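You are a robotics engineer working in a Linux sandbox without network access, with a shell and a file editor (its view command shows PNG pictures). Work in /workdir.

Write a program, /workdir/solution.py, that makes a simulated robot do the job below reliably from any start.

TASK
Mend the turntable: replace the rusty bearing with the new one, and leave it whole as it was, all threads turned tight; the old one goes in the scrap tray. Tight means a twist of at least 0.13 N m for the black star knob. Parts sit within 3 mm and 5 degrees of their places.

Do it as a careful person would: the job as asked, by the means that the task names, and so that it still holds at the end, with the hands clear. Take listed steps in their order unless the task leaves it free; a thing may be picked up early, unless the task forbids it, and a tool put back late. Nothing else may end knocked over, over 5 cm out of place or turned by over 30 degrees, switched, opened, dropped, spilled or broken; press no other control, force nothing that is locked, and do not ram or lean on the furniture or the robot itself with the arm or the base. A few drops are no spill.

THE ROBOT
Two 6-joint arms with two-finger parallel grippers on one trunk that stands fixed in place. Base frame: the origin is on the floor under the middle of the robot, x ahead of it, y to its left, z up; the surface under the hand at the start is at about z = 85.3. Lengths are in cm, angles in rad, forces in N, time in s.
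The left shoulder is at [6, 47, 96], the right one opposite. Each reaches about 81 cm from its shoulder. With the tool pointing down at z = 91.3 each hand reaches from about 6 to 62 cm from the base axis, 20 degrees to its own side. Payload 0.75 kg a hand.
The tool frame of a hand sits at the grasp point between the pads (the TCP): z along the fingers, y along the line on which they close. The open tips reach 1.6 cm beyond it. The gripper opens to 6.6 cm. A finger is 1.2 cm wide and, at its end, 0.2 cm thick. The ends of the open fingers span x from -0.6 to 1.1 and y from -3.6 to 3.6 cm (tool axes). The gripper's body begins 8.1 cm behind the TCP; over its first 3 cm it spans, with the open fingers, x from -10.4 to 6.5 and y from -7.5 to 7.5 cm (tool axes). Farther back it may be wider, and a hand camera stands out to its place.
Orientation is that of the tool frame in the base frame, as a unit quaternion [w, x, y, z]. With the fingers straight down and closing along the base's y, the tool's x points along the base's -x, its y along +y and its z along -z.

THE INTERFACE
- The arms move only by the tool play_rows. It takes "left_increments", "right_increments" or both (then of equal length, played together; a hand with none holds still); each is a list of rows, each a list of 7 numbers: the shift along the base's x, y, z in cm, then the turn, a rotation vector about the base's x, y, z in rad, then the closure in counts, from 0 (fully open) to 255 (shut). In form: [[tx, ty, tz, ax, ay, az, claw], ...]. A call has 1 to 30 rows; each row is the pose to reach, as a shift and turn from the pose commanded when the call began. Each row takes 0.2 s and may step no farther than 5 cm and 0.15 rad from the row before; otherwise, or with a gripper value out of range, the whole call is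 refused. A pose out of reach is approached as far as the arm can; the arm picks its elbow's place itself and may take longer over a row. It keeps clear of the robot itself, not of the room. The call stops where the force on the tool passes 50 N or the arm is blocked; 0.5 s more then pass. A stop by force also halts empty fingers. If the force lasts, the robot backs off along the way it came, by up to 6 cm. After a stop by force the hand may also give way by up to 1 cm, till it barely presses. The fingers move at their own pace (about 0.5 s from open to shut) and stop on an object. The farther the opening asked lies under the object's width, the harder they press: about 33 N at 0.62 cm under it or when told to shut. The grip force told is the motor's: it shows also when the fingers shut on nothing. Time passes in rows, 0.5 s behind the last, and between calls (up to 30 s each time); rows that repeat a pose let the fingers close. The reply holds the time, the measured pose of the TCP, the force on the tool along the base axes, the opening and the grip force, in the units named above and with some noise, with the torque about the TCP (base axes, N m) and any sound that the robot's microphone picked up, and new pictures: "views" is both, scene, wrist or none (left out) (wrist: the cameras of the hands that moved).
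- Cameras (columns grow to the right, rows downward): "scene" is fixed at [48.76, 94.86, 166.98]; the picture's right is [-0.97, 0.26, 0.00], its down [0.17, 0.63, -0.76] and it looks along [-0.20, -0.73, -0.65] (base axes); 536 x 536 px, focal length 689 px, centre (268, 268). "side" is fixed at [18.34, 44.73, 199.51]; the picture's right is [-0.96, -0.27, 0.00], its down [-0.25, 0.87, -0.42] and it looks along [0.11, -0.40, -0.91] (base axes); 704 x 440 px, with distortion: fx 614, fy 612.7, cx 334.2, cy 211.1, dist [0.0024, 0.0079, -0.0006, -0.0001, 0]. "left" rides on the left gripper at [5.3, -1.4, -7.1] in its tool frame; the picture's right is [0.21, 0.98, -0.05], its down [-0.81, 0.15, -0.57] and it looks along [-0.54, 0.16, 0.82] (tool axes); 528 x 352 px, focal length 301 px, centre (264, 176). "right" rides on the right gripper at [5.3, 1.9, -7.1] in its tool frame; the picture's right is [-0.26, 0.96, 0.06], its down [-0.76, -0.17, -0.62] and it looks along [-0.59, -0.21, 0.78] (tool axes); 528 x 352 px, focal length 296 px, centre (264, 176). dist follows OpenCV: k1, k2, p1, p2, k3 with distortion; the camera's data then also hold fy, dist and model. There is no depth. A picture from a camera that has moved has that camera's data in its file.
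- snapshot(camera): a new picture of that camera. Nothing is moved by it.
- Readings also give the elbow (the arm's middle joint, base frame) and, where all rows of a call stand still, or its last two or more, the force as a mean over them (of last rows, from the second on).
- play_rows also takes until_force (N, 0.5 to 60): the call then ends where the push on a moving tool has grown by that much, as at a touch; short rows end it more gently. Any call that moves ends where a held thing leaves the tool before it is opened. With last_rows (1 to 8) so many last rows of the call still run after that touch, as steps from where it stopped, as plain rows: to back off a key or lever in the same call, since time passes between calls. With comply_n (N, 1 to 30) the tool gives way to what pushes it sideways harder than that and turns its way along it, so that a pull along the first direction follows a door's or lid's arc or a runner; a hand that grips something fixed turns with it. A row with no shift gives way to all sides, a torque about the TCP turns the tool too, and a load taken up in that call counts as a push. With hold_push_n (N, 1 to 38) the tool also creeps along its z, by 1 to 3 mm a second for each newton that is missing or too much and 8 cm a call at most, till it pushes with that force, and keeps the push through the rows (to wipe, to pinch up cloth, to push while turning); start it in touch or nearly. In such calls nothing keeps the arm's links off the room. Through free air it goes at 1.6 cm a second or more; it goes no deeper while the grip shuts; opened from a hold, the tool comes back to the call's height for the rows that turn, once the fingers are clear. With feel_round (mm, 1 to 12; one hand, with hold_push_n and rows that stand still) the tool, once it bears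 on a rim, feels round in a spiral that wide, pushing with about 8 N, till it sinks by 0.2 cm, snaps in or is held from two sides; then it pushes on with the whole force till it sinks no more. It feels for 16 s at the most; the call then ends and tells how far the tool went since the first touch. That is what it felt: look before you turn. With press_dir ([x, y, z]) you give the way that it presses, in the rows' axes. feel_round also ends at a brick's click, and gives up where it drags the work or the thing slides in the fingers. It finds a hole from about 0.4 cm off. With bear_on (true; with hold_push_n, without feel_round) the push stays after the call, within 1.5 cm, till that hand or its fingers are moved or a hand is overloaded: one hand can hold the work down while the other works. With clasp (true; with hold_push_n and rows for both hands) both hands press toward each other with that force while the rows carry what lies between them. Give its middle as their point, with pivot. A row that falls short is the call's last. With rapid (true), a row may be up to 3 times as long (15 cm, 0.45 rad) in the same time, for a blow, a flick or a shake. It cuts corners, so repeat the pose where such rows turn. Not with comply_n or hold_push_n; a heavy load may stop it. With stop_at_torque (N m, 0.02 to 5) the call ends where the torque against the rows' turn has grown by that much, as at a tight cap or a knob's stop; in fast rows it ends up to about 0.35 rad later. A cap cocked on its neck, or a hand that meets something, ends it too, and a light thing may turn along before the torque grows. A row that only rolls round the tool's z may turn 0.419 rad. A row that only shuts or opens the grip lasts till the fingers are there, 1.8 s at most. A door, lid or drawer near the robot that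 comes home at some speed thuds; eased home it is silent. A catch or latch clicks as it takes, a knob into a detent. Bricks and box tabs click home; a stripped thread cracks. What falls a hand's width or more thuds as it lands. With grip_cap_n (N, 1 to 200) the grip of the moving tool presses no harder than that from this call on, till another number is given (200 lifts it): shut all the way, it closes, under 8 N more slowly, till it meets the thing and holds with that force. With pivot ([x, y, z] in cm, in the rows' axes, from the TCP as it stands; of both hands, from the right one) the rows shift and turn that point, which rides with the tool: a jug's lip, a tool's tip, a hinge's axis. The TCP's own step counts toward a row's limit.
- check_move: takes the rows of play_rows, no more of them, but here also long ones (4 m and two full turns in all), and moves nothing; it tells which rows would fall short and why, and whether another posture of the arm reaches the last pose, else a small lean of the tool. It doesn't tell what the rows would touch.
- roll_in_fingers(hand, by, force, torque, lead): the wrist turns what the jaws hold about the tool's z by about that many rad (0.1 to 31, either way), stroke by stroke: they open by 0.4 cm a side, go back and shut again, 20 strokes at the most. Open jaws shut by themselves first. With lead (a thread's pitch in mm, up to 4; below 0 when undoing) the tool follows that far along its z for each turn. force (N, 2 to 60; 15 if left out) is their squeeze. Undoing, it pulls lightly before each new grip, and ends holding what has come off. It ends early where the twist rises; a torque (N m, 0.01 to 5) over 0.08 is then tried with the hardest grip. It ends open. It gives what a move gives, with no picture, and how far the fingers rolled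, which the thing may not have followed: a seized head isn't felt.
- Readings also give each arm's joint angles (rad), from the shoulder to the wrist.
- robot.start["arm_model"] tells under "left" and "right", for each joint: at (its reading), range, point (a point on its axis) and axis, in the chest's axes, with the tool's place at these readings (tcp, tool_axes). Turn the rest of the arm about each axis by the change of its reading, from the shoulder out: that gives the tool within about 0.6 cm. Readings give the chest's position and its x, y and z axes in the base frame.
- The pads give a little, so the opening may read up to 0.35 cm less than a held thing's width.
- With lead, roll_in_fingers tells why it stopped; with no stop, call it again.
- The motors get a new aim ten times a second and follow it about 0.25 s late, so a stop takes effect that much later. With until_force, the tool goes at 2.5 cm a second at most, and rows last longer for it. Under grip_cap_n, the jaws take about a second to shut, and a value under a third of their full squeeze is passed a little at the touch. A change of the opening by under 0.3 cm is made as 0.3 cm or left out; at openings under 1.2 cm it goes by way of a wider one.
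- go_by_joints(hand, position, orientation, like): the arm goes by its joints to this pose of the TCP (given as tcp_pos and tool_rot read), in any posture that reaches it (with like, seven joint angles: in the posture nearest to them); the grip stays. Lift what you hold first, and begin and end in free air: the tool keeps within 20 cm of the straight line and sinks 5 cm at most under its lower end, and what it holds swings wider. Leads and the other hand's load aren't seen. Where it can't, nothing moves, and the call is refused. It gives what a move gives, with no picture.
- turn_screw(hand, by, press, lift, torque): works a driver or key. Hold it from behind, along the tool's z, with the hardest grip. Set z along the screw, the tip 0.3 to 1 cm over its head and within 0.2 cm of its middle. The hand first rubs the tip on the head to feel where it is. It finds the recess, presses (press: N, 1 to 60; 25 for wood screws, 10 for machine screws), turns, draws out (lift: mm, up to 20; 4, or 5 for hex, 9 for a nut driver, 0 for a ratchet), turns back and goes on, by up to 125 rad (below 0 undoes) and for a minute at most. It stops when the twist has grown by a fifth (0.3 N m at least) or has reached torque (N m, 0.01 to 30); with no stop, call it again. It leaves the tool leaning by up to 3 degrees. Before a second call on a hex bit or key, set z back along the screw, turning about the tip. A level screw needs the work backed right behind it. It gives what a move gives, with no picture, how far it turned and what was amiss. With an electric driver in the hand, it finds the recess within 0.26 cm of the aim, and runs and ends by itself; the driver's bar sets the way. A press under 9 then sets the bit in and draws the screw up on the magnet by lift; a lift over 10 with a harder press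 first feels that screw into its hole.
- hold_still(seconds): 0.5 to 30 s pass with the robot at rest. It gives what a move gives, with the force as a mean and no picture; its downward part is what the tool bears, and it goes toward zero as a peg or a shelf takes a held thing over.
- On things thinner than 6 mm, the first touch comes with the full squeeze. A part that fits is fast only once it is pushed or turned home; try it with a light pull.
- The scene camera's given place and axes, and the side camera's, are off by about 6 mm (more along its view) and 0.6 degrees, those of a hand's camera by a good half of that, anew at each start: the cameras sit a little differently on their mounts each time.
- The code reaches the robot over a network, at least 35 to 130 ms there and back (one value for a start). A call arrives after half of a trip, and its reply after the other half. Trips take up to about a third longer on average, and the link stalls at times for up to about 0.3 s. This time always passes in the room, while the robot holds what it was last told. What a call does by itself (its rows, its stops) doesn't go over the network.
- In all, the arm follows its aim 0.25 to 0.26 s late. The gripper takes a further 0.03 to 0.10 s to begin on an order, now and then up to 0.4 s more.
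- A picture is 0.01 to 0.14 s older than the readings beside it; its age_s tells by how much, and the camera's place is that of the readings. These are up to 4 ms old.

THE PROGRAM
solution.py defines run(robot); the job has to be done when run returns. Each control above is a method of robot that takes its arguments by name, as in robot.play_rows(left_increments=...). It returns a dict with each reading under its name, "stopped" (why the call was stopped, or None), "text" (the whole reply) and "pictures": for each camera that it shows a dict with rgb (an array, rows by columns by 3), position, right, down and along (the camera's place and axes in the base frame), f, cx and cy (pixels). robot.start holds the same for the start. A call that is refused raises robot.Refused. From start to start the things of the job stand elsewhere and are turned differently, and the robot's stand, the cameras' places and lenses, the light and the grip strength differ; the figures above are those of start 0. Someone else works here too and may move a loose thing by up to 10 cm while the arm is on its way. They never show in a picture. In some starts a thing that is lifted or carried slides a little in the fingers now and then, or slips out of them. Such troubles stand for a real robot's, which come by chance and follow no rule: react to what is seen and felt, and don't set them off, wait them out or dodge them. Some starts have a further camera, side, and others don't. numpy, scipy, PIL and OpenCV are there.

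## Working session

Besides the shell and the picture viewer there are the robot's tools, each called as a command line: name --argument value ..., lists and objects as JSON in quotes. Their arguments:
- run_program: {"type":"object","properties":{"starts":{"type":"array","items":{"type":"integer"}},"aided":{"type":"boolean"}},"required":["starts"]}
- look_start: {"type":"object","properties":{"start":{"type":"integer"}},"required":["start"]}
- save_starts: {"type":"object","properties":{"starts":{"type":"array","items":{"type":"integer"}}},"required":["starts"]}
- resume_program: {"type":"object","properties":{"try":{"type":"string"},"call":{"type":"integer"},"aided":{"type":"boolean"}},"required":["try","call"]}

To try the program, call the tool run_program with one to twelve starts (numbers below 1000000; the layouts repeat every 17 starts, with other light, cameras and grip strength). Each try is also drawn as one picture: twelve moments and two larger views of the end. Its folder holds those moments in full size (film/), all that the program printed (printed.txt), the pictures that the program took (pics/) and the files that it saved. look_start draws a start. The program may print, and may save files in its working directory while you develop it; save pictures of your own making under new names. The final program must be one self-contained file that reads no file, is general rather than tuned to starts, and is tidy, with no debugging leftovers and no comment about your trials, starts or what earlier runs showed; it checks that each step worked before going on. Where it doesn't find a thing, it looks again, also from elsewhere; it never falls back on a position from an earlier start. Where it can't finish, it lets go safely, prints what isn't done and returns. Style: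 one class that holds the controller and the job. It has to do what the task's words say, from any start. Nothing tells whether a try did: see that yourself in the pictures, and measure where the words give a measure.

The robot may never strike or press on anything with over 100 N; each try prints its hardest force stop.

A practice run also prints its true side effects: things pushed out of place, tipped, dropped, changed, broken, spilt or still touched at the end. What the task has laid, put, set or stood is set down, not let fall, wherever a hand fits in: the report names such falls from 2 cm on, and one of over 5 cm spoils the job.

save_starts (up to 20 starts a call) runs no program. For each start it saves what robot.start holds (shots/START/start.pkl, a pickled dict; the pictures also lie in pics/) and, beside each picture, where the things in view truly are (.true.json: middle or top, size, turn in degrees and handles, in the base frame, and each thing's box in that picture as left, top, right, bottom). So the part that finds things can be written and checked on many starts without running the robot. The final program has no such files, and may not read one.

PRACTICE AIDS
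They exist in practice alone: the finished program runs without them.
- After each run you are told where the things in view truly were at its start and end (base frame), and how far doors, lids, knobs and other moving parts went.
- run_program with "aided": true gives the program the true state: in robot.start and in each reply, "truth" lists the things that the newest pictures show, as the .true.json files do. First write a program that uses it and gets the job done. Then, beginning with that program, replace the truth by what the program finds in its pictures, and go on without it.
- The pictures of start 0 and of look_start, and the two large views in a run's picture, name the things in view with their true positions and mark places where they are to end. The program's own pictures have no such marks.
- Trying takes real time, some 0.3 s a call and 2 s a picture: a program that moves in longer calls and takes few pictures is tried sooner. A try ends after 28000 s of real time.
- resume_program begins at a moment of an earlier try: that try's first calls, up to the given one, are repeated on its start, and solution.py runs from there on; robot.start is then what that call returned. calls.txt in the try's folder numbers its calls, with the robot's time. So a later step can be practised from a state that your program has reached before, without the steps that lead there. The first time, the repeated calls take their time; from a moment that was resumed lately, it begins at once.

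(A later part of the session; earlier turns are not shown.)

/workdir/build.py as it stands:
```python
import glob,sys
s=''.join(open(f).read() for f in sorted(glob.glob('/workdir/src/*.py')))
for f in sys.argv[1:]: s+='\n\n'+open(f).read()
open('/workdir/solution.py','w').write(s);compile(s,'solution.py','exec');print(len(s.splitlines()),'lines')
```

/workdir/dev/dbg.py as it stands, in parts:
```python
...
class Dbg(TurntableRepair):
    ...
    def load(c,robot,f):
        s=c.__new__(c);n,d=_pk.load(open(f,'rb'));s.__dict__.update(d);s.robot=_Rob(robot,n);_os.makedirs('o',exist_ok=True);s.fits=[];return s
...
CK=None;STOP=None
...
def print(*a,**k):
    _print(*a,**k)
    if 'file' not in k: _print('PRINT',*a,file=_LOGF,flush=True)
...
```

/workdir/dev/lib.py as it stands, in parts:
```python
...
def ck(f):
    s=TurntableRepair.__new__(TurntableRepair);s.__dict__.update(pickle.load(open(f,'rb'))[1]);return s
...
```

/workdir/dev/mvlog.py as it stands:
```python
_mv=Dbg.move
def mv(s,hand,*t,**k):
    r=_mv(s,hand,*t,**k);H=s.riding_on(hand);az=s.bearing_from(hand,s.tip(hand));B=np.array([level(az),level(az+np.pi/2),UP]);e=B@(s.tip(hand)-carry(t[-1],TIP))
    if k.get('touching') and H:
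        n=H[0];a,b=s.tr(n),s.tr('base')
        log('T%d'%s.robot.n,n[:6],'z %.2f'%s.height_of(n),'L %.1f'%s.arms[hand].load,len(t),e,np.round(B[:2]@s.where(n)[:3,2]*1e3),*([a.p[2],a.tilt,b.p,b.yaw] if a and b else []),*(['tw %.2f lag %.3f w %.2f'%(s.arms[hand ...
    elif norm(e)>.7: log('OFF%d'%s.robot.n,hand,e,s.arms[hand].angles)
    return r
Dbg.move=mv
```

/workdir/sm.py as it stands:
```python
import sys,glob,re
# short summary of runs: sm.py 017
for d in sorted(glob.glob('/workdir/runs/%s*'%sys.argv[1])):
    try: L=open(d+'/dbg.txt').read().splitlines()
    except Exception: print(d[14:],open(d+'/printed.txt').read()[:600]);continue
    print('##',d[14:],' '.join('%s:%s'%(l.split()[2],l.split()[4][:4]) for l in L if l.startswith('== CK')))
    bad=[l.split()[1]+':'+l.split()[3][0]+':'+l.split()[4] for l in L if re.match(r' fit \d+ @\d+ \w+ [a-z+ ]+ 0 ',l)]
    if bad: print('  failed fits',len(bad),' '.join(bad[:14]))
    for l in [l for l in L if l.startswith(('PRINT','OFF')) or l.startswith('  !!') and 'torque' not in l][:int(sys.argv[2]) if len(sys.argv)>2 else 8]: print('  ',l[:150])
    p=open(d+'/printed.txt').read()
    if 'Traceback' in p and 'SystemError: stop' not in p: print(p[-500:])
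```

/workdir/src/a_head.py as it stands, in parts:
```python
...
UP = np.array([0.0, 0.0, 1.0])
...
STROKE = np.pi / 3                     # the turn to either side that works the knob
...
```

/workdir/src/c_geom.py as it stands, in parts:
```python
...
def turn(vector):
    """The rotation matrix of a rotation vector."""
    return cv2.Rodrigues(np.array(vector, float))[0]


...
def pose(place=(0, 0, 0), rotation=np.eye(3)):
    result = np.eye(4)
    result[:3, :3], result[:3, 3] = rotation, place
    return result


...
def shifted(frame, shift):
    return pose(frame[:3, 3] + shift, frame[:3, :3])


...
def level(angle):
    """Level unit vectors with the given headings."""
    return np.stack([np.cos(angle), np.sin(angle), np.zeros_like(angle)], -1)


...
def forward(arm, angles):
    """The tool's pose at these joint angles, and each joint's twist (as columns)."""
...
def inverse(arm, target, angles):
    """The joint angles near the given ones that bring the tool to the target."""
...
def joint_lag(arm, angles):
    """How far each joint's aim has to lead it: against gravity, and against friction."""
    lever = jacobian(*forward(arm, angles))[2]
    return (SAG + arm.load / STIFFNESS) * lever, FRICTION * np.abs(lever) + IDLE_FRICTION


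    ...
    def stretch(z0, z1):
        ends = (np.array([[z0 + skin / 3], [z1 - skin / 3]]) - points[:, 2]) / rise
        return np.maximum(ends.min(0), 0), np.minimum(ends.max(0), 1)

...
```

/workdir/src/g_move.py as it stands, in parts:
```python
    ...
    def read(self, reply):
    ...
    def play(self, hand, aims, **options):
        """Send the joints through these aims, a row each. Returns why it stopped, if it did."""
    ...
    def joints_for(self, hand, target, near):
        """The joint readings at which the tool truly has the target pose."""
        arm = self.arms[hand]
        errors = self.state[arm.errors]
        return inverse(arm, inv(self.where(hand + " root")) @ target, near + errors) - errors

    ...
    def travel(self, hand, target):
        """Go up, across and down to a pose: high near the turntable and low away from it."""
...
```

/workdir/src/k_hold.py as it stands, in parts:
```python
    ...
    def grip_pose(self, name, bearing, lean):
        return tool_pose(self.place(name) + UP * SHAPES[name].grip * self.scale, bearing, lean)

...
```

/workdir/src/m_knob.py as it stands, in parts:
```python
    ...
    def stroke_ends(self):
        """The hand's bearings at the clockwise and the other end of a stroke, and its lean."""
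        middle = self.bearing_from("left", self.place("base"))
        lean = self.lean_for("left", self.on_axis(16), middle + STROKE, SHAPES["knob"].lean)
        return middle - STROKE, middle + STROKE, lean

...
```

run_program --starts '[20,21,22,24,25,27]' --aided true

```text
start 20: the program ran to its end; ended at 1183 s after 678 calls; force stops 0; side effects: none; picture: runs/019_start20/film.png
truly, at the start (base frame, cm): turntable base middle [47.2, 8.6, 91.4], turned -86.0 degrees; new bearing middle [38.9, 27.2, 85.4], turned 140.0 degrees; aluminium turntable disc middle [47.2, 8.6, 92.1], turned -86.0 degrees; centring cone middle [47.2, 8.6, 94.5], turned -86.0 degrees; brass collar middle [47.2, 8.6, 96.3], turned -86.0 degrees; black star knob middle [47.2, 8.6, 98.5], turned -86.0 degrees; scrap top [52.0, -17.9, 85.0], turned -69.0 degrees; scrap tray middle [52.0, -17.9, 85.9], turned -69.0 degrees
truly, at the end (base frame, cm): turntable base middle [47.9, 8.4, 91.4], turned -148.0 degrees; new bearing middle [47.9, 8.4, 88.5], turned 71.0 degrees; copper earth ring middle [47.9, 8.4, 90.0], turned -142.0 degrees; aluminium turntable disc middle [47.9, 8.4, 92.1], turned -140.0 degrees; centring cone middle [47.9, 8.3, 94.5], turned -142.0 degrees; brass collar middle [47.9, 8.3, 96.3], turned -142.0 degrees; black star knob middle [47.9, 8.4, 98.5], turned -98.0 degrees; rusty bearing middle [52.5, -17.9, 85.8], turned -125.0 degrees; scrap top [52.1, -17.8, 85.0], turned -69.0 degrees; scrap tray middle [52.1, -17.8, 85.9], turned -69.0 degrees; first bench drawer middle [45.7, 33.4, 70.6], slid to 0.0 (shut 0.0, open 36.0); rusty pry bar middle [71.9, 51.8, 89.1], turned -66.0 degrees; blue leg of the angle gauge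 middle [74.0, -37.1, 85.8], turned to 0.0 degrees (shut 0.0, open 180.0); angle gauge middle [73.8, -37.1, 85.6], turned -86.0 degrees; pen cap middle [73.6, 20.2, 89.0], turned 92.0 degrees; loose paper sheet middle [74.3, 44.6, 84.6], its own corners [[60.0, 55.8, 84.6], [68.4, 27.4, 84.7], [88.6, 33.3, 84.6], [80.2, 61.8, 84.7]], 100% lying open
truly, parts that move: first bench drawer slides from 0 (shut) to 360 (open) mm: 0 at the start, 0 to 0 on the way, 0 at the end; second bench drawer slides from 0 (shut) to 360 (open) mm: 0 at the start, 0 to 0 on the way, 0 at the end; blue leg of the angle gauge turns from 0 (shut) to 180 (open) degrees: 0 at the start, 0 to 0 on the way, 0 at the end
Trying again, as something is in the way of the fingers.
Trying again, as something is in the way of the fingers.
Trying again, as something is in the way of the fingers.
Trying again, as something is in the way of the fingers.
The turntable is mended and the rusty bearing is in the scrap tray.

start 21: the program ran to its end; ended at 1106 s after 604 calls; force stops 0; side effects: none; picture: runs/019_start21/film.png
truly, at the start (base frame, cm): turntable base middle [37.8, 13.5, 92.0], turned -92.0 degrees; new bearing middle [33.5, 31.5, 85.7], turned 91.0 degrees; aluminium turntable disc middle [37.8, 13.5, 92.6], turned -92.0 degrees; centring cone middle [37.8, 13.5, 95.1], turned -92.0 degrees; brass collar middle [37.8, 13.5, 97.0], turned -92.0 degrees; black star knob middle [37.8, 13.5, 99.3], turned -92.0 degrees; scrap top [34.4, -3.1, 85.3], turned -79.0 degrees; tacked tee joint middle [38.1, -69.7, 89.2], turned -84.0 degrees; scrap tray middle [34.4, -3.1, 86.2], turned -79.0 degrees; chipping hammer middle [62.0, -48.0, 86.2], turned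 -4.0 degrees; steel welding plate middle [38.8, -77.5, 86.0], turned -92.0 degrees; blue leg of the angle gauge middle [60.3, -32.6, 86.1], turned to 0.0 degrees (shut 0.0, open 180.0); angle gauge middle [60.1, -32.5, 85.9], turned -109.0 degrees
truly, at the end (base frame, cm): turntable base middle [37.0, 14.9, 92.0], turned -89.0 degrees; new bearing middle [37.0, 15.0, 88.9], turned 88.0 degrees; copper earth ring middle [37.0, 14.9, 90.5], turned -92.0 degrees; aluminium turntable disc middle [37.0, 15.0, 92.6], turned -91.0 degrees; centring cone middle [37.0, 15.0, 95.1], turned -91.0 degrees; brass collar middle [37.0, 15.0, 97.0], turned -91.0 degrees; black star knob middle [37.0, 14.9, 99.3], turned -29.0 degrees; rusty bearing middle [34.5, -2.7, 86.1], turned -164.0 degrees; scrap top [34.6, -2.9, 85.3], turned -79.0 degrees; blue leg of the angle gauge middle [60.3, -32.6, 86.1], turned to 0.0 degrees (shut 0.0, open 180.0); angle gauge middle [60.1, -32.5, 85.9], turned -109.0 degrees; chipping hammer middle [62.0, -48.0, 86.2], turned -4.0 degrees; rusty pry bar middle [66.7, 54.0, 89.4], turned -72.0 degrees; pen cap middle [65.0, 22.3, 89.3], turned 85.0 degrees; steel rule middle [60.3, -17.8, 84.9], turned -178.0 degrees; first bench drawer middle [38.7, 38.3, 70.9], slid to 0.0 (shut 0.0, open 36.0)
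truly, parts that move: blue leg of the angle gauge turns from 0 (shut) to 180 (open) degrees: 0 at the start, 0 to 0 on the way, 0 at the end; first bench drawer slides from 0 (shut) to 360 (open) mm: 0 at the start, 0 to 0 on the way, 0 at the end; second bench drawer slides from 0 (shut) to 360 (open) mm: 0 at the start, 0 to 0 on the way, 0 at the end
The turntable is mended and the rusty bearing is in the scrap tray.

start 22: the program ran to its end; ended at 1222 s after 733 calls; force stops 0; side effects: none; picture: runs/019_start22/film.png
truly, at the start (base frame, cm): turntable base middle [46.6, 7.1, 90.7], turned -89.0 degrees; new bearing middle [43.2, 22.7, 84.8], turned 153.0 degrees; aluminium turntable disc middle [46.6, 7.1, 91.3], turned -89.0 degrees; centring cone middle [46.6, 7.1, 93.7], turned -89.0 degrees; brass collar middle [46.6, 7.1, 95.5], turned -89.0 degrees; black star knob middle [46.6, 7.1, 97.6], turned -89.0 degrees; scrap top [40.7, -14.2, 84.4], turned -98.0 degrees; scrap tray middle [40.7, -14.2, 85.4], turned -98.0 degrees
truly, at the end (base frame, cm): turntable base middle [45.8, 8.0, 90.7], turned -89.0 degrees; new bearing middle [45.8, 8.0, 87.8], turned 149.0 degrees; copper earth ring middle [45.8, 8.0, 89.3], turned -93.0 degrees; aluminium turntable disc middle [45.8, 8.0, 91.3], turned -89.0 degrees; centring cone middle [45.8, 8.0, 93.7], turned -89.0 degrees; brass collar middle [45.8, 8.0, 95.5], turned -89.0 degrees; black star knob middle [45.8, 8.0, 97.6], turned 0.0 degrees; rusty bearing middle [41.1, -13.8, 85.2], turned -166.0 degrees; scrap top [40.7, -14.1, 84.4], turned -98.0 degrees; scrap tray middle [40.7, -14.1, 85.4], turned -98.0 degrees; blue leg of the angle gauge middle [68.4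, -41.9, 85.2], turned to 0.0 degrees (shut 0.0, open 180.0); angle gauge middle [68.2, -41.8, 85.0], turned -92.0 degrees; rusty pry bar middle [73.4, 49.0, 88.5], turned -69.0 degrees; second bench drawer middle [47.2, -17.5, 70.1], slid to 0.0 (shut 0.0, open 36.0); steel rule middle [72.1, -23.1, 84.1], turned -176.0 degrees; loose paper sheet middle [75.4, 41.6, 84.1], its own corners [[61.7, 53.6, 84.1], [68.7, 24.7, 84.1], [89.1, 29.6, 84.1], [82.1, 58.5, 84.1]], 100% lying open
truly, parts that move: second bench drawer slides from 0 (shut) to 360 (open) mm: 0 at the start, 0 to 0 on the way, 0 at the end; first bench drawer slides from 0 (shut) to 360 (open) mm: 0 at the start, 0 to 0 on the way, 0 at the end; blue leg of the angle gauge turns from 0 (shut) to 180 (open) degrees: 0 at the start, 0 to 0 on the way, 0 at the end
Trying again, as something is in the way of the fingers.
Trying again, as something is in the way of the fingers.
Trying again, as something is in the way of the fingers.
Trying again, as something is in the way of the fingers.
Trying again, as something is in the way of the fingers.
Trying again, as something is in the way of the fingers.
The turntable is mended and the rusty bearing is in the scrap tray.

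start 24: the program ran to its end; ended at 671 s after 351 calls; force stops 0; side effects: none; picture: runs/019_start24/film.png
truly, at the start (base frame, cm): turntable base middle [45.4, 13.5, 91.7], turned -95.0 degrees; new bearing middle [42.1, 36.7, 85.8], turned 1.0 degrees; aluminium turntable disc middle [45.4, 13.5, 92.3], turned -95.0 degrees; centring cone middle [45.4, 13.5, 94.7], turned -95.0 degrees; brass collar middle [45.4, 13.5, 96.5], turned -95.0 degrees; black star knob middle [45.4, 13.5, 98.8], turned 147.0 degrees; scrap top [40.0, -7.4, 85.4], turned -90.0 degrees; scrap tray middle [40.0, -7.4, 86.3], turned -90.0 degrees; second bench drawer middle [38.3, -10.6, 71.1], slid to 5.07 (shut 0.0, open 36.0)
truly, at the end (base frame, cm): turntable base middle [44.8, 12.1, 91.7], turned -12.0 degrees; new bearing middle [42.1, 36.7, 85.8], turned 1.0 degrees; aluminium turntable disc middle [64.1, 24.0, 86.3], turned -67.0 degrees; centring cone middle [51.1, 39.7, 86.1], turned -64.0 degrees; brass collar middle [58.0, 34.3, 85.7], turned -69.0 degrees; black star knob middle [49.7, 30.9, 86.4], turned 100.0 degrees; rusty bearing middle [44.8, 12.0, 95.9], turned -94.0 degrees; scrap top [40.0, -7.4, 85.4], turned -90.0 degrees; blue leg of the angle gauge middle [66.5, -37.8, 86.3], turned to 0.0 degrees (shut 0.0, open 180.0); angle gauge middle [66.2, -37.9, 86.1], turned -81.0 degrees; first bench drawer middle [47.9, 38.2, 71.1], slid to 0.0 (shut 0.0, open 36.0); scrap tray middle [40.0, -7.4, 86.3], turned -90.0 degrees; chipping hammer middle [68.2, -47.9, 86.2], turned -1.0 degrees; rusty pry bar middle [76.8, 52.1, 89.5], turned -75.0 degrees; wire brush middle [78.0, -29.8, 86.8], turned 166.0 degrees; third bench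 drawer middle [38.8, -60.2, 71.1], slid to 0.0 (shut 0.0, open 36.0)
truly, parts that move: second bench drawer slides from 0 (shut) to 360 (open) mm: 50.7 at the start, 50.7 to 50.7 on the way, 50.7 at the end; first bench drawer slides from 0 (shut) to 360 (open) mm: 0 at the start, 0 to 0 on the way, 0 at the end; blue leg of the angle gauge turns from 0 (shut) to 180 (open) degrees: 0 at the start, 0 to 0 on the way, 0 at the end; third bench drawer slides from 0 (shut) to 360 (open) mm: 0 at the start, 0 to 0 on the way, 0 at the end
Trying again, as something is in the way of the fingers.
Trying again, as the rusty bearing has slipped out of the fingers.
Trying again, as the rusty bearing is not where it was.
Trying again, as a pose is out of the left hand's reach.
Trying again, as a pose is out of the left hand's reach.
Trying again, as a pose is out of the left hand's reach.
Stopped, as a pose is out of the left hand's reach. Not done: put the rusty bearing in the scrap tray; put on the new bearing; put on the copper ring; put on the disc; put on the cone; put on the collar; screw the knob tight.

start 25: the program ran to its end; ended at 1240 s after 722 calls; force stops 0; side effects: none; picture: runs/019_start25/film.png
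truly, at the start (base frame, cm): turntable base middle [47.3, 8.8, 90.9], turned -88.0 degrees; new bearing middle [41.3, 26.0, 85.1], turned -45.0 degrees; aluminium turntable disc middle [47.3, 8.8, 91.4], turned -88.0 degrees; centring cone middle [47.3, 8.8, 93.8], turned -88.0 degrees; brass collar middle [47.3, 8.8, 95.6], turned -88.0 degrees; black star knob middle [47.3, 8.8, 97.7], turned -88.0 degrees; scrap top [41.3, -10.0, 84.7], turned -88.0 degrees; scrap tray middle [41.3, -10.0, 85.7], turned -88.0 degrees
truly, at the end (base frame, cm): turntable base middle [47.9, 9.0, 90.9], turned 89.0 degrees; new bearing middle [47.9, 9.0, 88.0], turned 122.0 degrees; copper earth ring middle [47.9, 9.0, 89.5], turned 94.0 degrees; aluminium turntable disc middle [47.9, 9.0, 91.4], turned 95.0 degrees; centring cone middle [47.9, 9.0, 93.8], turned 94.0 degrees; brass collar middle [47.9, 9.0, 95.6], turned 95.0 degrees; black star knob middle [47.9, 9.0, 97.7], turned 141.0 degrees; rusty bearing middle [41.3, -9.6, 85.5], turned -154.0 degrees; scrap top [41.3, -10.0, 84.7], turned -88.0 degrees; scrap tray middle [41.3, -10.0, 85.7], turned -88.0 degrees; blue leg of the angle gauge middle [69.6, -35.9, 85.5], turned to 0.0 degrees (shut 0.0, open 180.0); angle gauge middle [69.3, -35.8, 85.3], turned -95.0 degrees; rusty pry bar middle [73.4, 51.2, 88.8], turned -68.0 degrees; chipping hammer middle [75.9, -50.9, 85.5], turned 0.0 degrees; tacked tee joint middle [53.5, -74.6, 88.8], turned -80.0 degrees
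truly, parts that move: first bench drawer slides from 0 (shut) to 360 (open) mm: 0 at the start, 0 to 0 on the way, 0 at the end; second bench drawer slides from 0 (shut) to 360 (open) mm: 0 at the start, 0 to 0 on the way, 0 at the end; blue leg of the angle gauge turns from 0 (shut) to 180 (open) degrees: 0 at the start, 0 to 0 on the way, 0 at the end
Trying again, as something is in the way of the fingers.
Trying again, as something is in the way of the fingers.
The turntable is mended and the rusty bearing is in the scrap tray.

start 27: the program ran to its end; ended at 1113 s after 602 calls; force stops 0; side effects: none; picture: runs/019_start27/film.png
truly, at the start (base frame, cm): turntable base middle [39.1, 16.4, 91.9], turned -89.0 degrees; new bearing middle [33.5, 32.7, 85.9], turned -111.0 degrees; aluminium turntable disc middle [39.1, 16.4, 92.5], turned -89.0 degrees; centring cone middle [39.1, 16.4, 94.9], turned -89.0 degrees; brass collar middle [39.1, 16.4, 96.8], turned -89.0 degrees; black star knob middle [39.1, 16.4, 99.1], turned -27.0 degrees; scrap top [44.5, -9.4, 85.5], turned -101.0 degrees; tacked tee joint middle [43.6, -66.6, 89.7], turned -81.0 degrees; steel welding plate middle [44.8, -74.5, 86.3], turned -89.0 degrees; scrap tray middle [44.5, -9.4, 86.5], turned -101.0 degrees; pen cap middle [66.0, 27.9, 89.1], turned 94.0 degrees
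truly, at the end (base frame, cm): turntable base middle [38.0, 15.9, 91.9], turned -91.0 degrees; new bearing middle [38.0, 16.0, 89.0], turned -120.0 degrees; copper earth ring middle [38.0, 16.0, 90.5], turned -90.0 degrees; aluminium turntable disc middle [38.0, 15.9, 92.5], turned -89.0 degrees; centring cone middle [38.0, 15.9, 94.9], turned -90.0 degrees; brass collar middle [38.0, 16.0, 96.8], turned -89.0 degrees; black star knob middle [38.0, 15.9, 98.9], turned -65.0 degrees; rusty bearing middle [45.1, -8.9, 86.3], turned -175.0 degrees; scrap top [44.5, -9.4, 85.5], turned -101.0 degrees; blue leg of the angle gauge middle [61.9, -32.6, 86.4], turned to 0.0 degrees (shut 0.0, open 180.0); angle gauge middle [61.7, -32.5, 86.2], turned -112.0 degrees; pen cap middle [66.0, 27.9, 89.1], turned 94.0 degrees; scrap tray middle [44.5, -9.4, 86.5], turned -101.0 degrees; rusty pry bar middle [66.0, 58.3, 89.7], turned -69.0 degrees; first bench drawer middle [38.8, 41.2, 71.2], slid to 0.0 (shut 0.0, open 36.0); chipping hammer middle [69.7, -46.8, 86.3], turned 20.0 degrees
truly, parts that move: first bench drawer slides from 0 (shut) to 360 (open) mm: 0 at the start, 0 to 0 on the way, 0 at the end; second bench drawer slides from 0 (shut) to 360 (open) mm: 31.4 at the start, 31.4 to 31.4 on the way, 31.4 at the end; blue leg of the angle gauge turns from 0 (shut) to 180 (open) degrees: 0 at the start, 0 to 0 on the way, 0 at the end; third bench drawer slides from 0 (shut) to 360 (open) mm: 0 at the start, 0 to 0 on the way, 0 at the end
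Trying again, as the copper ring is not where it was.
The turntable is mended and the rusty bearing is in the scrap tray.
```

```bash
cd /workdir; python3 sm.py 019 0; cat > dev/bm.py <<'E'
import sys,glob,pickle,numpy as np
# base motion per step
for d in sorted(glob.glob('/workdir/runs/%s*'%sys.argv[1])):
    C=pickle.load(open(d+'/calls.pkl','rb'));B={}
    for n,name,k,o in C:
        t=o.get('truth') or []
        for x in (t['things'] if isinstance(t,dict) else t):
            if x['name']=='turntable base': B[n]=np.r_[x['centre'][:2],x['yaw']]
    K=[(int(l.split()[2]),l.split()[4][:4]) for l in open(d+'/dbg.txt') if l.startswith('== CK')]+[(9999,'')]
    N=sorted(B);Y=np.degrees(np.unwrap(np.radians([B[n][2] for n in N])))
    for n,y in zip(N,Y): B[n][2]=y
    at=lambda n:B[max([m for m in N if m<=n] or [N[0]])]
    print(d[14:],' '.join('%s %.1f/%d'%(a[1],np.hypot(*(at(b[0])-at(a[0]))[:2]),(at(b[0])-at(a[0]))[2]) for a,b in zip(K[2:],K[3:])))
E
python3 dev/bm.py 019; grep -E "^T[0-9]+ rusty|PRINT|!!" runs/019_start24/dbg.txt | cut -c1-130 | head -50 | awk 'NR<12||NR%3==0||NR>28'
```

```text
## 019_start20 0:base 15:new 31:knob 186:coll 206:cone 225:disc 250:copp 273:rust 351:new 393:copp 423:disc 459:cone 497:coll 532:knob
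## 019_start21 0:base 15:new 31:knob 145:coll 162:cone 181:disc 202:copp 222:rust 311:new 359:copp 388:disc 416:cone 445:coll 487:knob
  failed fits 6 22:s:new 119:r:copper 125:r:disc 129:r:disc 157:r:collar 161:r:collar
## 019_start22 0:base 15:new 37:knob 185:coll 204:cone 222:disc 246:copp 272:rust 345:new 413:copp 454:disc 510:cone 561:coll 589:knob
  failed fits 9 22:s:new 24:l:new 93:l:rusty 131:r:new 155:r:disc 159:r:disc 163:r:disc 167:r:disc 171:r:disc
## 019_start24 0:base 15:new 31:knob 176:coll 193:cone 213:disc 243:copp 265:rust
  failed fits 9 78:l:rusty 97:s:rusty 98:s:rusty 99:s:rusty 100:s:rusty 101:s:rusty 102:s:rusty 103:s:rusty 104:s:rusty
## 019_start25 0:base 15:new 31:knob 149:coll 169:cone 188:disc 211:copp 231:rust 306:new 358:copp 398:disc 449:cone 503:coll 540:knob
  failed fits 2 115:r:copper 125:r:disc
## 019_start27 0:base 15:new 31:knob 119:coll 138:cone 159:disc 183:copp 204:rust 290:new 338:copp 386:disc 413:cone 445:coll 473:knob
  failed fits 6 103:l:copper 104:l:copper 105:l:copper 110:l:copper 111:l:copper 134:r:disc
019_start20 knob 0.3/1 coll 0.0/0 cone 0.1/0 disc 0.0/0 copp 0.1/-1 rust 0.7/-6 new 0.1/0 copp 0.1/0 disc 0.0/0 cone 0.0/0 coll 0.1/0 knob 0.5/-56
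019_start21 knob 0.1/0 coll 0.0/0 cone 0.0/0 disc 0.1/0 copp 0.0/0 rust 1.6/3 new 0.0/0 copp 0.0/0 disc 0.0/0 cone 0.0/0 coll 0.0/0 knob 0.0/0
019_start22 knob 0.3/1 coll 0.0/0 cone 0.0/0 disc 0.1/0 copp 0.4/0 rust 0.8/0 new 0.1/0 copp 0.0/0 disc 0.0/0 cone 0.0/0 coll 0.0/0 knob 0.4/-1
019_start24 knob 0.2/0 coll 0.0/0 cone 0.0/0 disc 0.1/0 copp 0.2/0 rust 1.6/83
019_start25 knob 0.2/2 coll 0.0/0 cone 0.1/0 disc 0.1/0 copp 0.1/0 rust 0.2/-4 new 0.8/-1 copp 0.1/0 disc 0.2/0 cone 0.0/0 coll 0.0/0 knob 0.9/-180
019_start27 knob 0.3/0 coll 0.0/0 cone 0.0/0 disc 0.1/0 copp 0.0/0 rust 1.2/-1 new 0.0/0 copp 0.0/0 disc 0.1/0 cone 0.1/0 coll 0.0/0 knob 0.1/-1
PRINT Trying again, as something is in the way of the fingers.
T273 rusty  z 3.00 L 1.4 1 [-0.11 -0.06 -0.5 ] [10.  1.] 88.0 0 [45.8 13.2 85. ] -95.0
T274 rusty  z 3.16 L 3.9 3 [-0.02 -0.08 -0.54] [ 1. -2.] 88.1 1 [45.9 13.1 85. ] -95.0
T275 rusty  z 3.28 L 6.6 3 [ 0.02 -0.13 -0.28] [-1.  1.] 88.3 1 [45.8 13.1 85. ] -100.0
T276 rusty  z 3.48 L 8.0 3 [ 0.22 -0.08 -0.11] [-13.   3.] 88.4 1 [46. 13. 85.] -102.0
T277 rusty  z 3.67 L 8.5 3 [ 0.16 -0.07 -0.1 ] [-9. -2.] 88.6 1 [45.9 13.1 85. ] -104.0
T279 rusty  z 3.83 L 9.1 3 [ 0.24 -0.23 -0.14] [-7.  2.] 88.8 1 [46.  12.8 85. ] -98.0
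T280 rusty  z 3.99 L 9.3 3 [ 0.15 -0.09 -0.14] [-8.  2.] 88.9 1 [46. 13. 85.] -92.0
T281 rusty  z 4.15 L 9.3 3 [ 0.15 -0.09 -0.14] [-14.   1.] 89.1 1 [46. 13. 85.] -89.0
T282 rusty  z 4.33 L 9.3 3 [ 0.19 -0.21 -0.12] [-8.  1.] 89.3 1 [45.9 12.9 85. ] -84.0
T284 rusty  z 4.53 L 9.3 3 [ 0.13 -0.11 -0.1 ] [-11.  -1.] 89.4 1 [45.9 12.8 85. ] -84.0
T285 rusty  z 4.71 L 9.3 3 [ 0.25 -0.14 -0.12] [-12.  -0.] 89.6 1 [46.  12.7 85. ] -80.0
T289 rusty  z 5.27 L 9.3 3 [ 0.05 -0.24 -0.13] [-12.   3.] 90.2 1 [45.7 12.6 85. ] -72.0
T292 rusty  z 6.11 L 8.5 3 [ 0.2  -0.18 -0.12] [-11.  -1.] 90.8 0 [45.8 12.6 85. ] -72.0
T296 rusty  z 6.64 L 9.3 3 [ 0.12 -0.2  -0.12] [-11.  -3.] 91.2 0 [45.6 12.5 85. ] -54.0
T300 rusty  z 7.35 L 8.9 3 [ 0.05 -0.22 -0.15] [-9. -2.] 91.6 1 [45.5 12.4 85. ] -36.0
T304 rusty  z 7.87 L 9.3 3 [ 0.13 -0.21 -0.15] [-9.  1.] 92.1 2 [45.5 12.1 85. ] -30.0
T306 rusty  z 8.25 L 9.3 3 [ 0.23 -0.22 -0.12] [-9. -4.] 92.4 2 [45.5 12.1 85. ] -24.0
T307 rusty  z 8.41 L 9.3 3 [ 0.1  -0.1  -0.14] [-10.   1.] 92.6 2 [45.5 12.3 85. ] -24.0
T309 rusty  z 8.58 L 9.3 3 [ 0.14 -0.21 -0.14] [-13.  -4.] 92.7 2 [45.4 12.1 85. ] -25.0
T310 rusty  z 8.77 L 9.3 3 [ 0.13 -0.07 -0.11] [-13.  -1.] 92.9 2 [45.5 12.2 85. ] -27.0
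T311 rusty  z 8.98 L 9.3 3 [ 0.05 -0.24 -0.09] [-11.  -4.] 93.1 2 [45.3 12.2 85. ] -27.0
T312 rusty  z 9.16 L 9.3 3 [ 0.1  -0.21 -0.11] [-8. -0.] 93.3 2 [45.4 12.1 85. ] -31.0
T314 rusty  z 9.36 L 9.3 3 [ 0.22 -0.15 -0.1 ] [-11.  -4.] 93.4 2 [45.4 11.9 85. ] -31.0
T315 rusty  z 9.55 L 9.3 3 [ 0.15 -0.18 -0.11] [-5. -3.] 93.6 2 [45.3 12.  85. ] -29.0
T316 rusty  z 9.69 L 9.3 3 [ 0.14 -0.19 -0.16] [-8. -3.] 93.8 2 [45.3 12.  85. ] -25.0
T317 rusty  z 9.86 L 9.3 3 [ 0.2  -0.16 -0.13] [-8. -2.] 94.0 2 [45.3 12.  85. ] -28.0
T319 rusty  z 10.03 L 9.3 3 [ 0.15 -0.22 -0.13] [-10.  -5.] 94.1 2 [45.1 11.8 85. ] -23.0
T320 rusty  z 10.25 L 9.3 3 [ 0.13 -0.34 -0.09] [-11.  -4.] 94.3 2 [45.1 11.7 85. ] -20.0
T321 rusty  z 10.42 L 9.3 3 [ 0.13 -0.33 -0.12] [-8. -2.] 94.5 2 [45.1 11.7 85. ] -22.0
T322 rusty  z 10.61 L 9.3 3 [ 0.15 -0.22 -0.12] [-9. -1.] 94.6 2 [45.2 11.8 85. ] -17.0
T324 rusty  z 11.14 L 9.3 3 [ 0.27 -0.06  0.24] [-16.  -3.] 94.8 2 [45.  11.8 85. ] -13.0
  !! 325 play_rows stopped in row 13 (left hand): the held thing left the tool; the commanded pose is now the measured one ['stopp
PRINT Trying again, as the rusty bearing has slipped out of the fingers.
PRINT Trying again, as the rusty bearing is not where it was.
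PRINT Trying again, as a pose is out of the left hand's reach.
PRINT Trying again, as a pose is out of the left hand's reach.
PRINT Trying again, as a pose is out of the left hand's reach.
PRINT Stopped, as a pose is out of the left hand's reach. Not done: put the rusty bearing in the scrap tray; put on the new bearin
```

```bash
cd /workdir && for s in 20 25 21 22 27; do echo $s; grep -E "^T[0-9]+ knob|!!" runs/019_start$s/dbg.txt | tail -$([ $s = 25 ] && echo 24 || echo 7) | sed -E 's/ L [0-9.-]+ 1 \[[^]]*\] \[[^]]*\]//; s/stopped in row/row/; s/\[[^]]*\]//' | cut -c1-70; done
```

```text
20
  !! 667 play_rows row 26 (left hand): the torque grew by the amount a
T667 knob z 12.36 97.2 0  -93.0 tw -0.07 lag -1.049 w 3.42 -43.0
T668 knob z 12.36 97.2 0  -94.0 tw 0.25 lag -0.032 w 3.42 -44.0
T669 knob z 12.33 97.2 0  -95.0 tw 0.39 lag -0.041 w 3.42 -46.0
T670 knob z 12.32 97.2 0  -96.0 tw 0.37 lag -0.049 w 3.42 -46.0
T671 knob z 12.35 97.2 0  -148.0 tw 0.59 lag -0.067 w 3.42 -98.0
T672 knob z 12.36 97.2 0  -148.0 tw 0.59 lag -0.065 w 3.42 -98.0
25
T667 knob z 12.52 96.4 0  -90.0 tw -0.12 lag 0.009 w 3.26 -103.0
T676 knob z 12.46 96.4 0  -90.0 tw 0.09 lag -0.010 w 3.26 137.0
T681 knob z 12.40 96.3 0  -90.0 tw 0.19 lag -0.016 w 3.26 18.0
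  !! 686 play_rows row 18 (left hand): the torque grew by the amount a
T686 knob z 12.39 96.3 0  -90.0 tw -0.07 lag -1.354 w 3.26 -26.0
T687 knob z 12.40 96.3 0  -90.0 tw 0.03 lag -0.014 w 3.26 -29.0
T688 knob z 12.40 96.3 0  -90.0 tw 0.05 lag -0.015 w 3.26 -31.0
T689 knob z 12.39 96.3 0  -90.0 tw 0.07 lag -0.019 w 3.26 -34.0
  !! 690 play_rows row 18 (left hand): the torque grew by the amount a
T690 knob z 12.37 96.3 0  -126.0 tw -0.05 lag -0.508 w 3.26 -74.0
T691 knob z 12.36 96.3 0  -126.0 tw 0.25 lag -0.051 w 3.26 -75.0
T692 knob z 12.37 96.3 0  -127.0 tw 0.31 lag -0.047 w 3.26 -76.0
T693 knob z 12.37 96.3 0  -128.0 tw 0.22 lag -0.043 w 3.26 -77.0
T694 knob z 12.38 96.3 0  -152.0 tw 0.25 lag -0.048 w 3.26 -100.0
T695 knob z 12.39 96.3 0  -153.0 tw 0.25 lag -0.043 w 3.26 -101.0
T696 knob z 12.38 96.3 0  -154.0 tw 0.28 lag -0.052 w 3.26 -102.0
T697 knob z 12.39 96.3 0  -154.0 tw 0.32 lag -0.061 w 3.26 -102.0
  !! 710 play_rows row 4 (left hand): the torque grew by the amount as
T710 knob z 12.40 96.3 0  -160.0 tw -0.10 lag -1.995 w 3.26 -108.0
T711 knob z 12.41 96.3 0  -162.0 tw 0.16 lag -0.026 w 3.26 -111.0
T712 knob z 12.38 96.3 0  -164.0 tw 0.13 lag -0.029 w 3.26 -113.0
T713 knob z 12.39 96.3 0  -167.0 tw 0.15 lag -0.024 w 3.26 -115.0
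T715 knob z 12.43 96.3 0  90.0 tw 0.45 lag -0.061 w 3.26 141.0
T716 knob z 12.43 96.3 0  89.0 tw 0.41 lag -0.053 w 3.26 140.0
21
T578 knob z 12.53 98.0 0  -89.0 tw 0.02 lag 0.001 w 3.54 14.0
T583 knob z 12.48 98.0 0  -89.0 tw 0.01 lag 0.001 w 3.54 -106.0
T587 knob z 12.45 98.0 0  -89.0 tw -0.05 lag 0.004 w 3.55 133.0
T592 knob z 12.40 97.9 0  -89.0 tw -0.02 lag 0.003 w 3.55 13.0
  !! 597 play_rows row 18 (left hand): the torque grew by the amount a
T597 knob z 12.42 97.9 0  -89.0 tw 0.03 lag -1.346 w 3.55 -29.0
T598 knob z 12.42 97.9 0  -89.0 tw 0.56 lag -0.059 w 3.55 -29.0
22
T716 knob z 12.31 96.3 0  -88.0 tw 0.22 lag -0.014 w 3.34 16.0
T717 knob z 12.31 96.3 0  -88.0 tw 0.16 lag -0.013 w 3.34 13.0
T718 knob z 12.30 96.3 0  -88.0 tw 0.17 lag -0.015 w 3.34 10.0
T719 knob z 12.31 96.3 0  -88.0 tw 0.20 lag -0.015 w 3.34 7.0
  !! 726 play_rows row 4 (left hand): the torque grew by the amount as
T726 knob z 12.35 96.3 0  -88.0 tw 0.02 lag -1.826 w 3.34 0.0
T727 knob z 12.34 96.3 0  -89.0 tw 0.48 lag -0.048 w 3.34 -1.0
27
T573 knob z 12.41 97.7 0  -90.0 tw 0.04 lag -0.004 w 3.38 -163.0
T581 knob z 12.38 97.6 0  -90.0 tw -0.01 lag 0.003 w 3.38 76.0
T587 knob z 12.36 97.6 0  -90.0 tw 0.12 lag -0.016 w 3.38 -42.0
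  !! 594 play_rows row 11 (left hand): the torque grew by the amount a
T594 knob z 12.39 97.6 0  -91.0 tw -0.12 lag -1.720 w 3.38 -64.0
T595 knob z 12.38 97.6 0  -91.0 tw 0.35 lag -0.054 w 3.38 -65.0
T596 knob z 12.38 97.6 0  -91.0 tw 0.41 lag -0.064 w 3.38 -65.0
```

```bash
cd /workdir && python3 - <<'E'
import cv2,numpy as np,glob
a=cv2.imread('start0/pics/000_scene.png')[0:140,130:300]
ims=[cv2.resize(a,None,fx=4,fy=4,interpolation=cv2.INTER_CUBIC)]
ims=[(255*(i/255.)**.6).astype(np.uint8) for i in ims]
f=sorted(glob.glob('runs/019_start25/film/*'));print(f)
b=cv2.imread(f[5]);print(b.shape);b=cv2.resize(b,None,fx=560/b.shape[0],fy=560/b.shape[0])
cv2.imwrite('v/a.png',np.hstack([ims[0],(255*(b/255.)**.7).astype(np.uint8)]))
E
```

```text
['runs/019_start25/film/00_0s.png', 'runs/019_start25/film/01_31s.png', 'runs/019_start25/film/02_79s.png', 'runs/019_start25/film/03_119s.png', 'runs/019_start25/film/04_192s.png', 'runs/019_start25/film/05_299s.png', 'runs/019_start25/film/06_463s.png', 'runs/019_start25/film/07_568s.png', 'runs/019_start25/film/08_703s.png', 'runs/019_start25/film/09_823s.png', 'runs/019_start25/film/10_1013s.png', 'runs/019_start25/film/11_1240s.png']
(400, 640, 3)
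```

View /workdir/v/a.png

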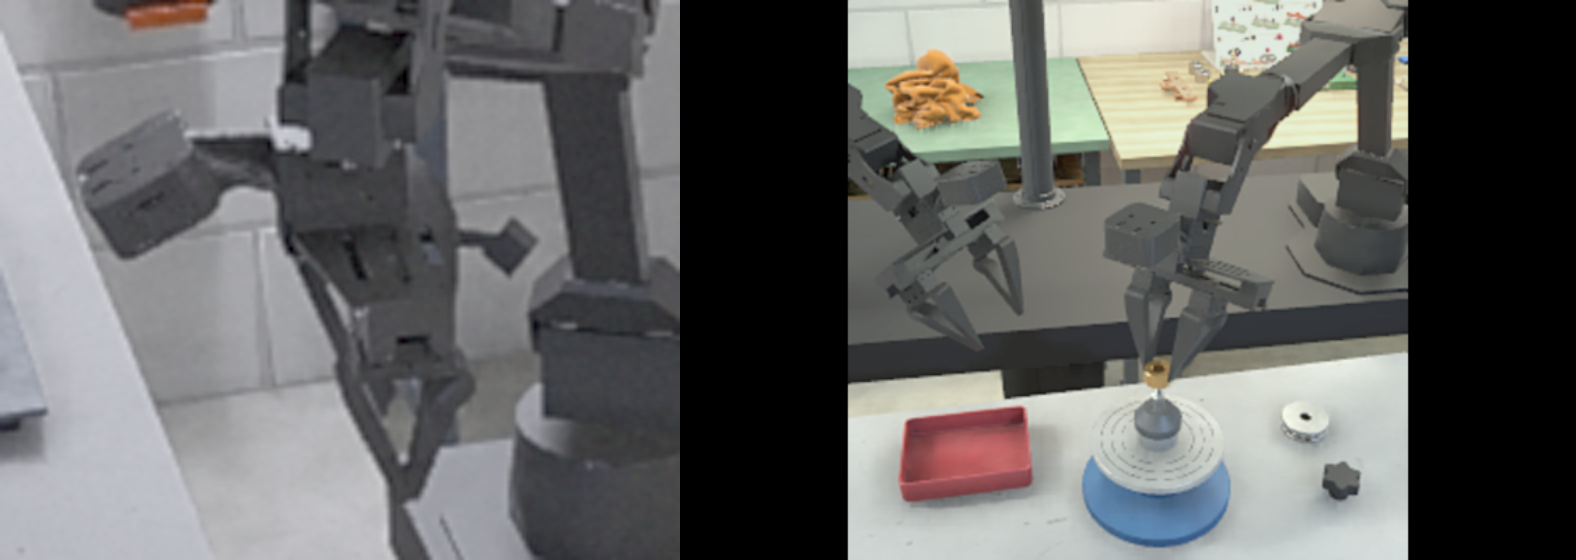

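```bash
cd /workdir && grep -E "^OFF|PRINT" runs/019_start22/dbg.txt | cut -c1-80 | head -24; cat > /tmp/q.py <<'E'
exec(open('/workdir/dev/lib.py').read())
d='runs/019_start22';C=pickle.load(open(d+'/calls.pkl','rb'));s=ck(d+'/ck_37.pkl');a=s.arms['left']
cmd=forward(a,a.aim)[0];aim=a.aim
lo,hi=map(int,sys.argv[1:3])
for n,name,k,o in C[37:hi]:
    r=k.get('left_increments')
    if not r: continue
    A=[]
    for x in r:
        c=pose(cmd[:3,3]+x[:3],turn(x[3:6])@cmd[:3,:3]);aim=inverse(a,c,aim);A.append(aim)
    cmd=c;q0=a.angles;s.read(o);sag,fr=joint_lag(a,a.angles);A=np.array(A)
    if n>=lo: print(n,len(r),'z %.2f'%o['left_tcp_pos'][2],'dq',np.round((a.angles-q0)[[1,2,4]]*1e3),'lead',((aim-a.angles-sag)/fr)[[1,2]],'fr',np.round(fr[1:3]*1e3),'aims2',np.round((A[:,1]-q0[1]-sag[1])*1e3)[-5:],'aims3',np.round((A[:,2]-q0[2]-sag[2])*1e3)[-5:])
E
n=$(grep -m1 -B1 PRINT runs/019_start22/dbg.txt | head -1 | sed -E 's/OFF([0-9]+).*/\1/'); python3 /tmp/q.py $((n-16)) $((n+2))
```

```text
OFF58 left [0.04 0.03 0.91] [ 0.63  0.62  0.93  0.44  1.4  -1.26]
PRINT Trying again, as something is in the way of the fingers.
OFF129 left [-0.04  0.08  0.71] [ 0.63  0.6   0.95  0.44  1.39 -1.24]
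PRINT Trying again, as something is in the way of the fingers.
OFF137 left [0.11 0.1  0.71] [ 0.63  0.62  0.91  0.42  1.42 -1.24]
PRINT Trying again, as something is in the way of the fingers.
OFF144 left [0.11 0.11 0.74] [ 0.63  0.61  0.92  0.42  1.41 -1.24]
PRINT Trying again, as something is in the way of the fingers.
OFF152 left [ 0.   -0.03  0.82] [ 0.63  0.61  0.92  0.42  1.42 -1.24]
PRINT Trying again, as something is in the way of the fingers.
OFF158 left [ 0.13 -0.16  0.69] [ 0.64  0.61  0.93  0.42  1.41 -1.24]
OFF527 left [-0.3  -0.02 -0.86] [ 0.8   0.42  1.27 -0.06  1.03 -0.01]
OFF576 left [-0.13  0.17 -0.8 ] [ 0.8   0.45  1.22 -0.05  1.08 -0.02]
OFF598 left [-0.01 -0.33  0.95] [ 0.96  0.63  0.82 -0.48  1.51  1.18]
PRINT Trying again, as something is in the way of the fingers.
OFF703 left [-0.06 -0.13 -0.73] [ 0.95  0.63  0.84 -0.46  1.51  1.16]
PRINT The turntable is mended and the rusty bearing is in the scrap tray.
42 3 z 99.33 dq [ 11.  83. -99.] lead [1.24 0.04] fr [12.  7.] aims2 [19. 26. 26.] aims3 [40. 83. 83.]
43 5 z 99.14 dq [ 5. -4.  6.] lead [1.11 1.01] fr [12.  7.] aims2 [17. 18. 18. 19. 19.] aims3 [-25. -37. -10.   3.   3.]
44 5 z 99.19 dq [ 0. -3.  3.] lead [-0.47  2.45] fr [12.  7.] aims2 [ -1. -12. -10.  -5.  -5.] aims3 [-16. -25.   1.  14.  14.]
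45 5 z 98.67 dq [ 0. 15. -6.] lead [-0.49  1.63] fr [12.  7.] aims2 [-11. -13. -11.  -6.  -6.] aims3 [ -4. -12.  14.  26.  26.]
46 5 z 98.61 dq [-1.  7. -7.] lead [-0.39 -0.17] fr [12.  7.] aims2 [-11. -13. -11.  -6.  -6.] aims3 [-17. -33.  -7.   6.   6.]
47 6 z 98.78 dq [-2. -4.  3.] lead [-0.25 -1.37] fr [12.  7.] aims2 [-10. -11.  -9.  -5.  -5.] aims3 [-40. -54. -27. -14. -14.]
48 1 z 98.79 dq [-2.  4. -3.] lead [-0.07 -1.98] fr [12.  7.] aims2 [-3.] aims3 [-9.]
49 27 z 99.68 dq [ 119. -208.  223.] lead [ 1.18 -3.12] fr [12.  6.] aims2 [ 44.  71. 101. 134. 134.] aims3 [ -74. -120. -171. -228. -228.]
50 1 z 99.92 dq [-0. -5.  4.] lead [ 1.21 -2.33] fr [12.  6.] aims2 [15.] aims3 [-20.]
52 18 z 99.27 dq [ -9.   8. -13.] lead [ 0.85 -0.72] fr [12.  6.] aims2 [-137.  -98.  -52.    1.    1.] aims3 [237. 172.  95.   4.   4.]
53 5 z 98.69 dq [ -3.  22. -17.] lead [-1.41  1.1 ] fr [12.  6.] aims2 [-16. -18. -20. -21. -21.] aims3 [-10. -15.  14.  29.  29.]
54 5 z 98.96 dq [-7.  4.  8.] lead [-1.16  0.36] fr [12.  6.] aims2 [-18. -18. -20. -21. -21.] aims3 [-22. -39. -10.   6.   6.]
55 5 z 99.52 dq [  0. -18.   3.] lead [-1.15  2.47] fr [12.  6.] aims2 [ 10.  13.  -7. -14. -14.] aims3 [-28. -46. -18.  -2.  -2.]
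56 4 z 99.20 dq [ 1. 11. -8.] lead [-1.23  2.91] fr [12.  6.] aims2 [ 13.  -7. -14. -14.] aims3 [-14.  14.  29.  29.]
57 5 z 98.51 dq [ -0.  21. -15.] lead [-1.22  0.05] fr [12.  6.] aims2 [  9.  12.  -8. -15. -15.] aims3 [ -8. -21.   7.  22.  22.]
58 6 z 99.85 dq [  1. -45.  38.] lead [-1.28  4.19] fr [12.  6.] aims2 [ 10.  13.  -7. -15. -15.] aims3 [-45. -63. -34. -18. -18.]
59 1 z 99.29 dq [  0.  19. -14.] lead [-1.29  1.29] fr [12.  6.] aims2 [-16.] aims3 [27.]
60 5 z 101.46 dq [  5. -82.  74.] lead [-1.27  1.41] fr [12.  6.] aims2 [  9.  15.  17. -11. -11.] aims3 [ -44. -109. -113.  -73.  -73.]
```

```bash
cd /workdir && cat > dev/x6.py <<'E'
CK='019_start22/ck_37'
def job(s):
    a=s.arms['left'];first,last,lean=s.stroke_ends()
    T=shifted(s.grip_pose('knob',first,lean),2.5*UP);s.travel('left',T)
    def st(tag):
        sag,fr=joint_lag(a,a.angles);return '%s %.1f z %.2f %s'%(tag,s.robot.last['clock'],s.robot.last['left_tcp_pos'][2],np.round((a.aim-a.angles-sag)[[1,2,4]]*1e3))
    q=s.joints_for('left',T,a.angles);q=q+joint_lag(a,q)[0]
    for i,(d2,d3) in enumerate([(0,-.04),(0,-.04),(.027,-.045),(.027,-.045),(0,.04),(0,-.04)]):
        d=np.array([0,d2,d3,0,-d3*.6,0])
        s.play('left',[q+.6*d,q+d,q+.35*d,q,q]);o=[st('mv')]
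        for k in range(3): s.read(s.robot.hold_still(seconds=0.5));o.append(st('h'))
        s.play('left',[q]);o.append(st('row'))
        print(' | '.join(o))
E
python3 build.py dev/dbg.py dev/mvlog.py dev/x6.py
```

```text
1546 lines
```

resume_program --try "019_start22" --call 37 --aided true

```text
start 22: the program ran to its end; ended at 83 s after 31 calls; force stops 0; side effects: none; picture: runs/020_start22/film.png
truly, at the start (base frame, cm): turntable base middle [46.6, 7.1, 90.7], turned -89.0 degrees; new bearing middle [43.2, 22.7, 84.8], turned 153.0 degrees; aluminium turntable disc middle [46.6, 7.1, 91.3], turned -89.0 degrees; centring cone middle [46.6, 7.1, 93.7], turned -89.0 degrees; brass collar middle [46.6, 7.1, 95.5], turned -89.0 degrees; black star knob middle [46.6, 7.1, 97.6], turned -89.0 degrees; scrap top [40.7, -14.2, 84.4], turned -98.0 degrees; scrap tray middle [40.7, -14.2, 85.4], turned -98.0 degrees
truly, at the end (base frame, cm): turntable base middle [46.6, 7.1, 90.7], turned -89.0 degrees; new bearing middle [43.2, 22.7, 84.8], turned 153.0 degrees; aluminium turntable disc middle [46.6, 7.1, 91.3], turned -89.0 degrees; centring cone middle [46.6, 7.1, 93.7], turned -89.0 degrees; brass collar middle [46.6, 7.1, 95.5], turned -89.0 degrees; black star knob middle [46.6, 7.1, 97.6], turned -89.0 degrees; rusty bearing middle [46.6, 7.1, 87.8], turned -89.0 degrees; scrap top [40.7, -14.2, 84.4], turned -98.0 degrees; scrap tray middle [40.7, -14.2, 85.4], turned -98.0 degrees; pen cap middle [73.2, 17.3, 88.4], turned 89.0 degrees; second bench drawer middle [47.2, -17.5, 70.1], slid to 0.0 (shut 0.0, open 36.0); fineliner pen middle [78.5, 17.7, 88.2], turned 89.0 degrees; steel rule middle [72.1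, -23.1, 84.1], turned -176.0 degrees; first bench drawer middle [46.3, 31.9, 70.1], slid to 0.0 (shut 0.0, open 36.0); part-used welding rod middle [78.7, 28.3, 84.2], turned -166.0 degrees; pine drawing board middle [85.0, 3.0, 85.7], turned -89.0 degrees
truly, parts that move: second bench drawer slides from 0 (shut) to 360 (open) mm: 0 at the start, 0 to 0 on the way, 0 at the end; first bench drawer slides from 0 (shut) to 360 (open) mm: 0 at the start, 0 to 0 on the way, 0 at the end; blue leg of the angle gauge turns from 0 (shut) to 180 (open) degrees: 0 at the start, 0 to 0 on the way, 0 at the end
mv 51.9 z 101.71 [-6. 19. -7.] | h 52.9 z 101.71 [-6. 19. -7.] | h 54.0 z 101.71 [-6. 19. -7.] | h 55.0 z 101.71 [-6. 19. -7.] | row 55.8 z 101.71 [-6. 19. -7.]
mv 57.4 z 101.37 [-11.  18. -11.] | h 58.5 z 101.37 [-11.  18. -11.] | h 59.5 z 101.37 [-11.  18. -11.] | h 60.6 z 101.37 [-11.  18. -11.] | row 61.3 z 101.37 [-11.  18. -11.]
mv 62.9 z 100.14 [-30.  13.  -4.] | h 64.0 z 100.14 [-30.  13.  -4.] | h 65.0 z 100.14 [-30.  13.  -4.] | h 66.1 z 100.14 [-30.  13.  -4.] | row 66.8 z 100.14 [-30.  13.  -4.]
mv 68.4 z 99.76 [-22. -13.  10.] | h 69.5 z 99.75 [-22. -13.  11.] | h 70.5 z 99.75 [-22. -13.  11.] | h 71.6 z 99.75 [-22. -13.  11.] | row 72.3 z 99.75 [-22. -13.  11.]
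mv 73.9 z 100.15 [-24.   2.   5.] | h 75.0 z 100.15 [-24.   2.   5.] | h 76.0 z 100.15 [-24.   2.   5.] | h 77.1 z 100.15 [-24.   2.   5.] | row 77.8 z 100.15 [-24.   2.   5.]
mv 79.4 z 100.52 [-24.  15.  -6.] | h 80.5 z 100.49 [-25.  16.  -7.] | h 81.5 z 100.49 [-25.  16.  -7.] | h 82.6 z 100.49 [-25.  16.  -7.] | row 83.4 z 100.49 [-25.  16.  -7.]
```

```bash
cd /workdir && cat > dev/x6.py <<'E'
CK='019_start22/ck_37'
def job(s):
    a=s.arms['left'];first,last,lean0=s.stroke_ends();print(lean0)
    for lean,dz in ((lean0,0),(.45,0),(.6,0),(.4,8)):
        T=shifted(s.grip_pose('knob',first,lean),2.5*UP-dz*level(first+STROKE));s.travel('left',T)
        q=s.joints_for('left',T,a.angles);q=q+joint_lag(a,q)[0];print('stretch %.1f'%s.stretch('left',T),q)
        d=np.array([0,.02,-.035,0,.02,0])
        for prof in ([.6,1,.35,0,0],[.6,1,.7,.4,.2,.1,0,0]):
            o=[]
            for i in range(9):
                s.play('left',[q+k*d for k in prof]);o.append(np.round((a.aim-a.angles-joint_lag(a,a.angles)[0])[[1,2]]*1e3).astype(int))
            print('  ',*np.array(o).T)
E
python3 build.py dev/dbg.py dev/mvlog.py dev/x6.py
```

```text
1545 lines
```

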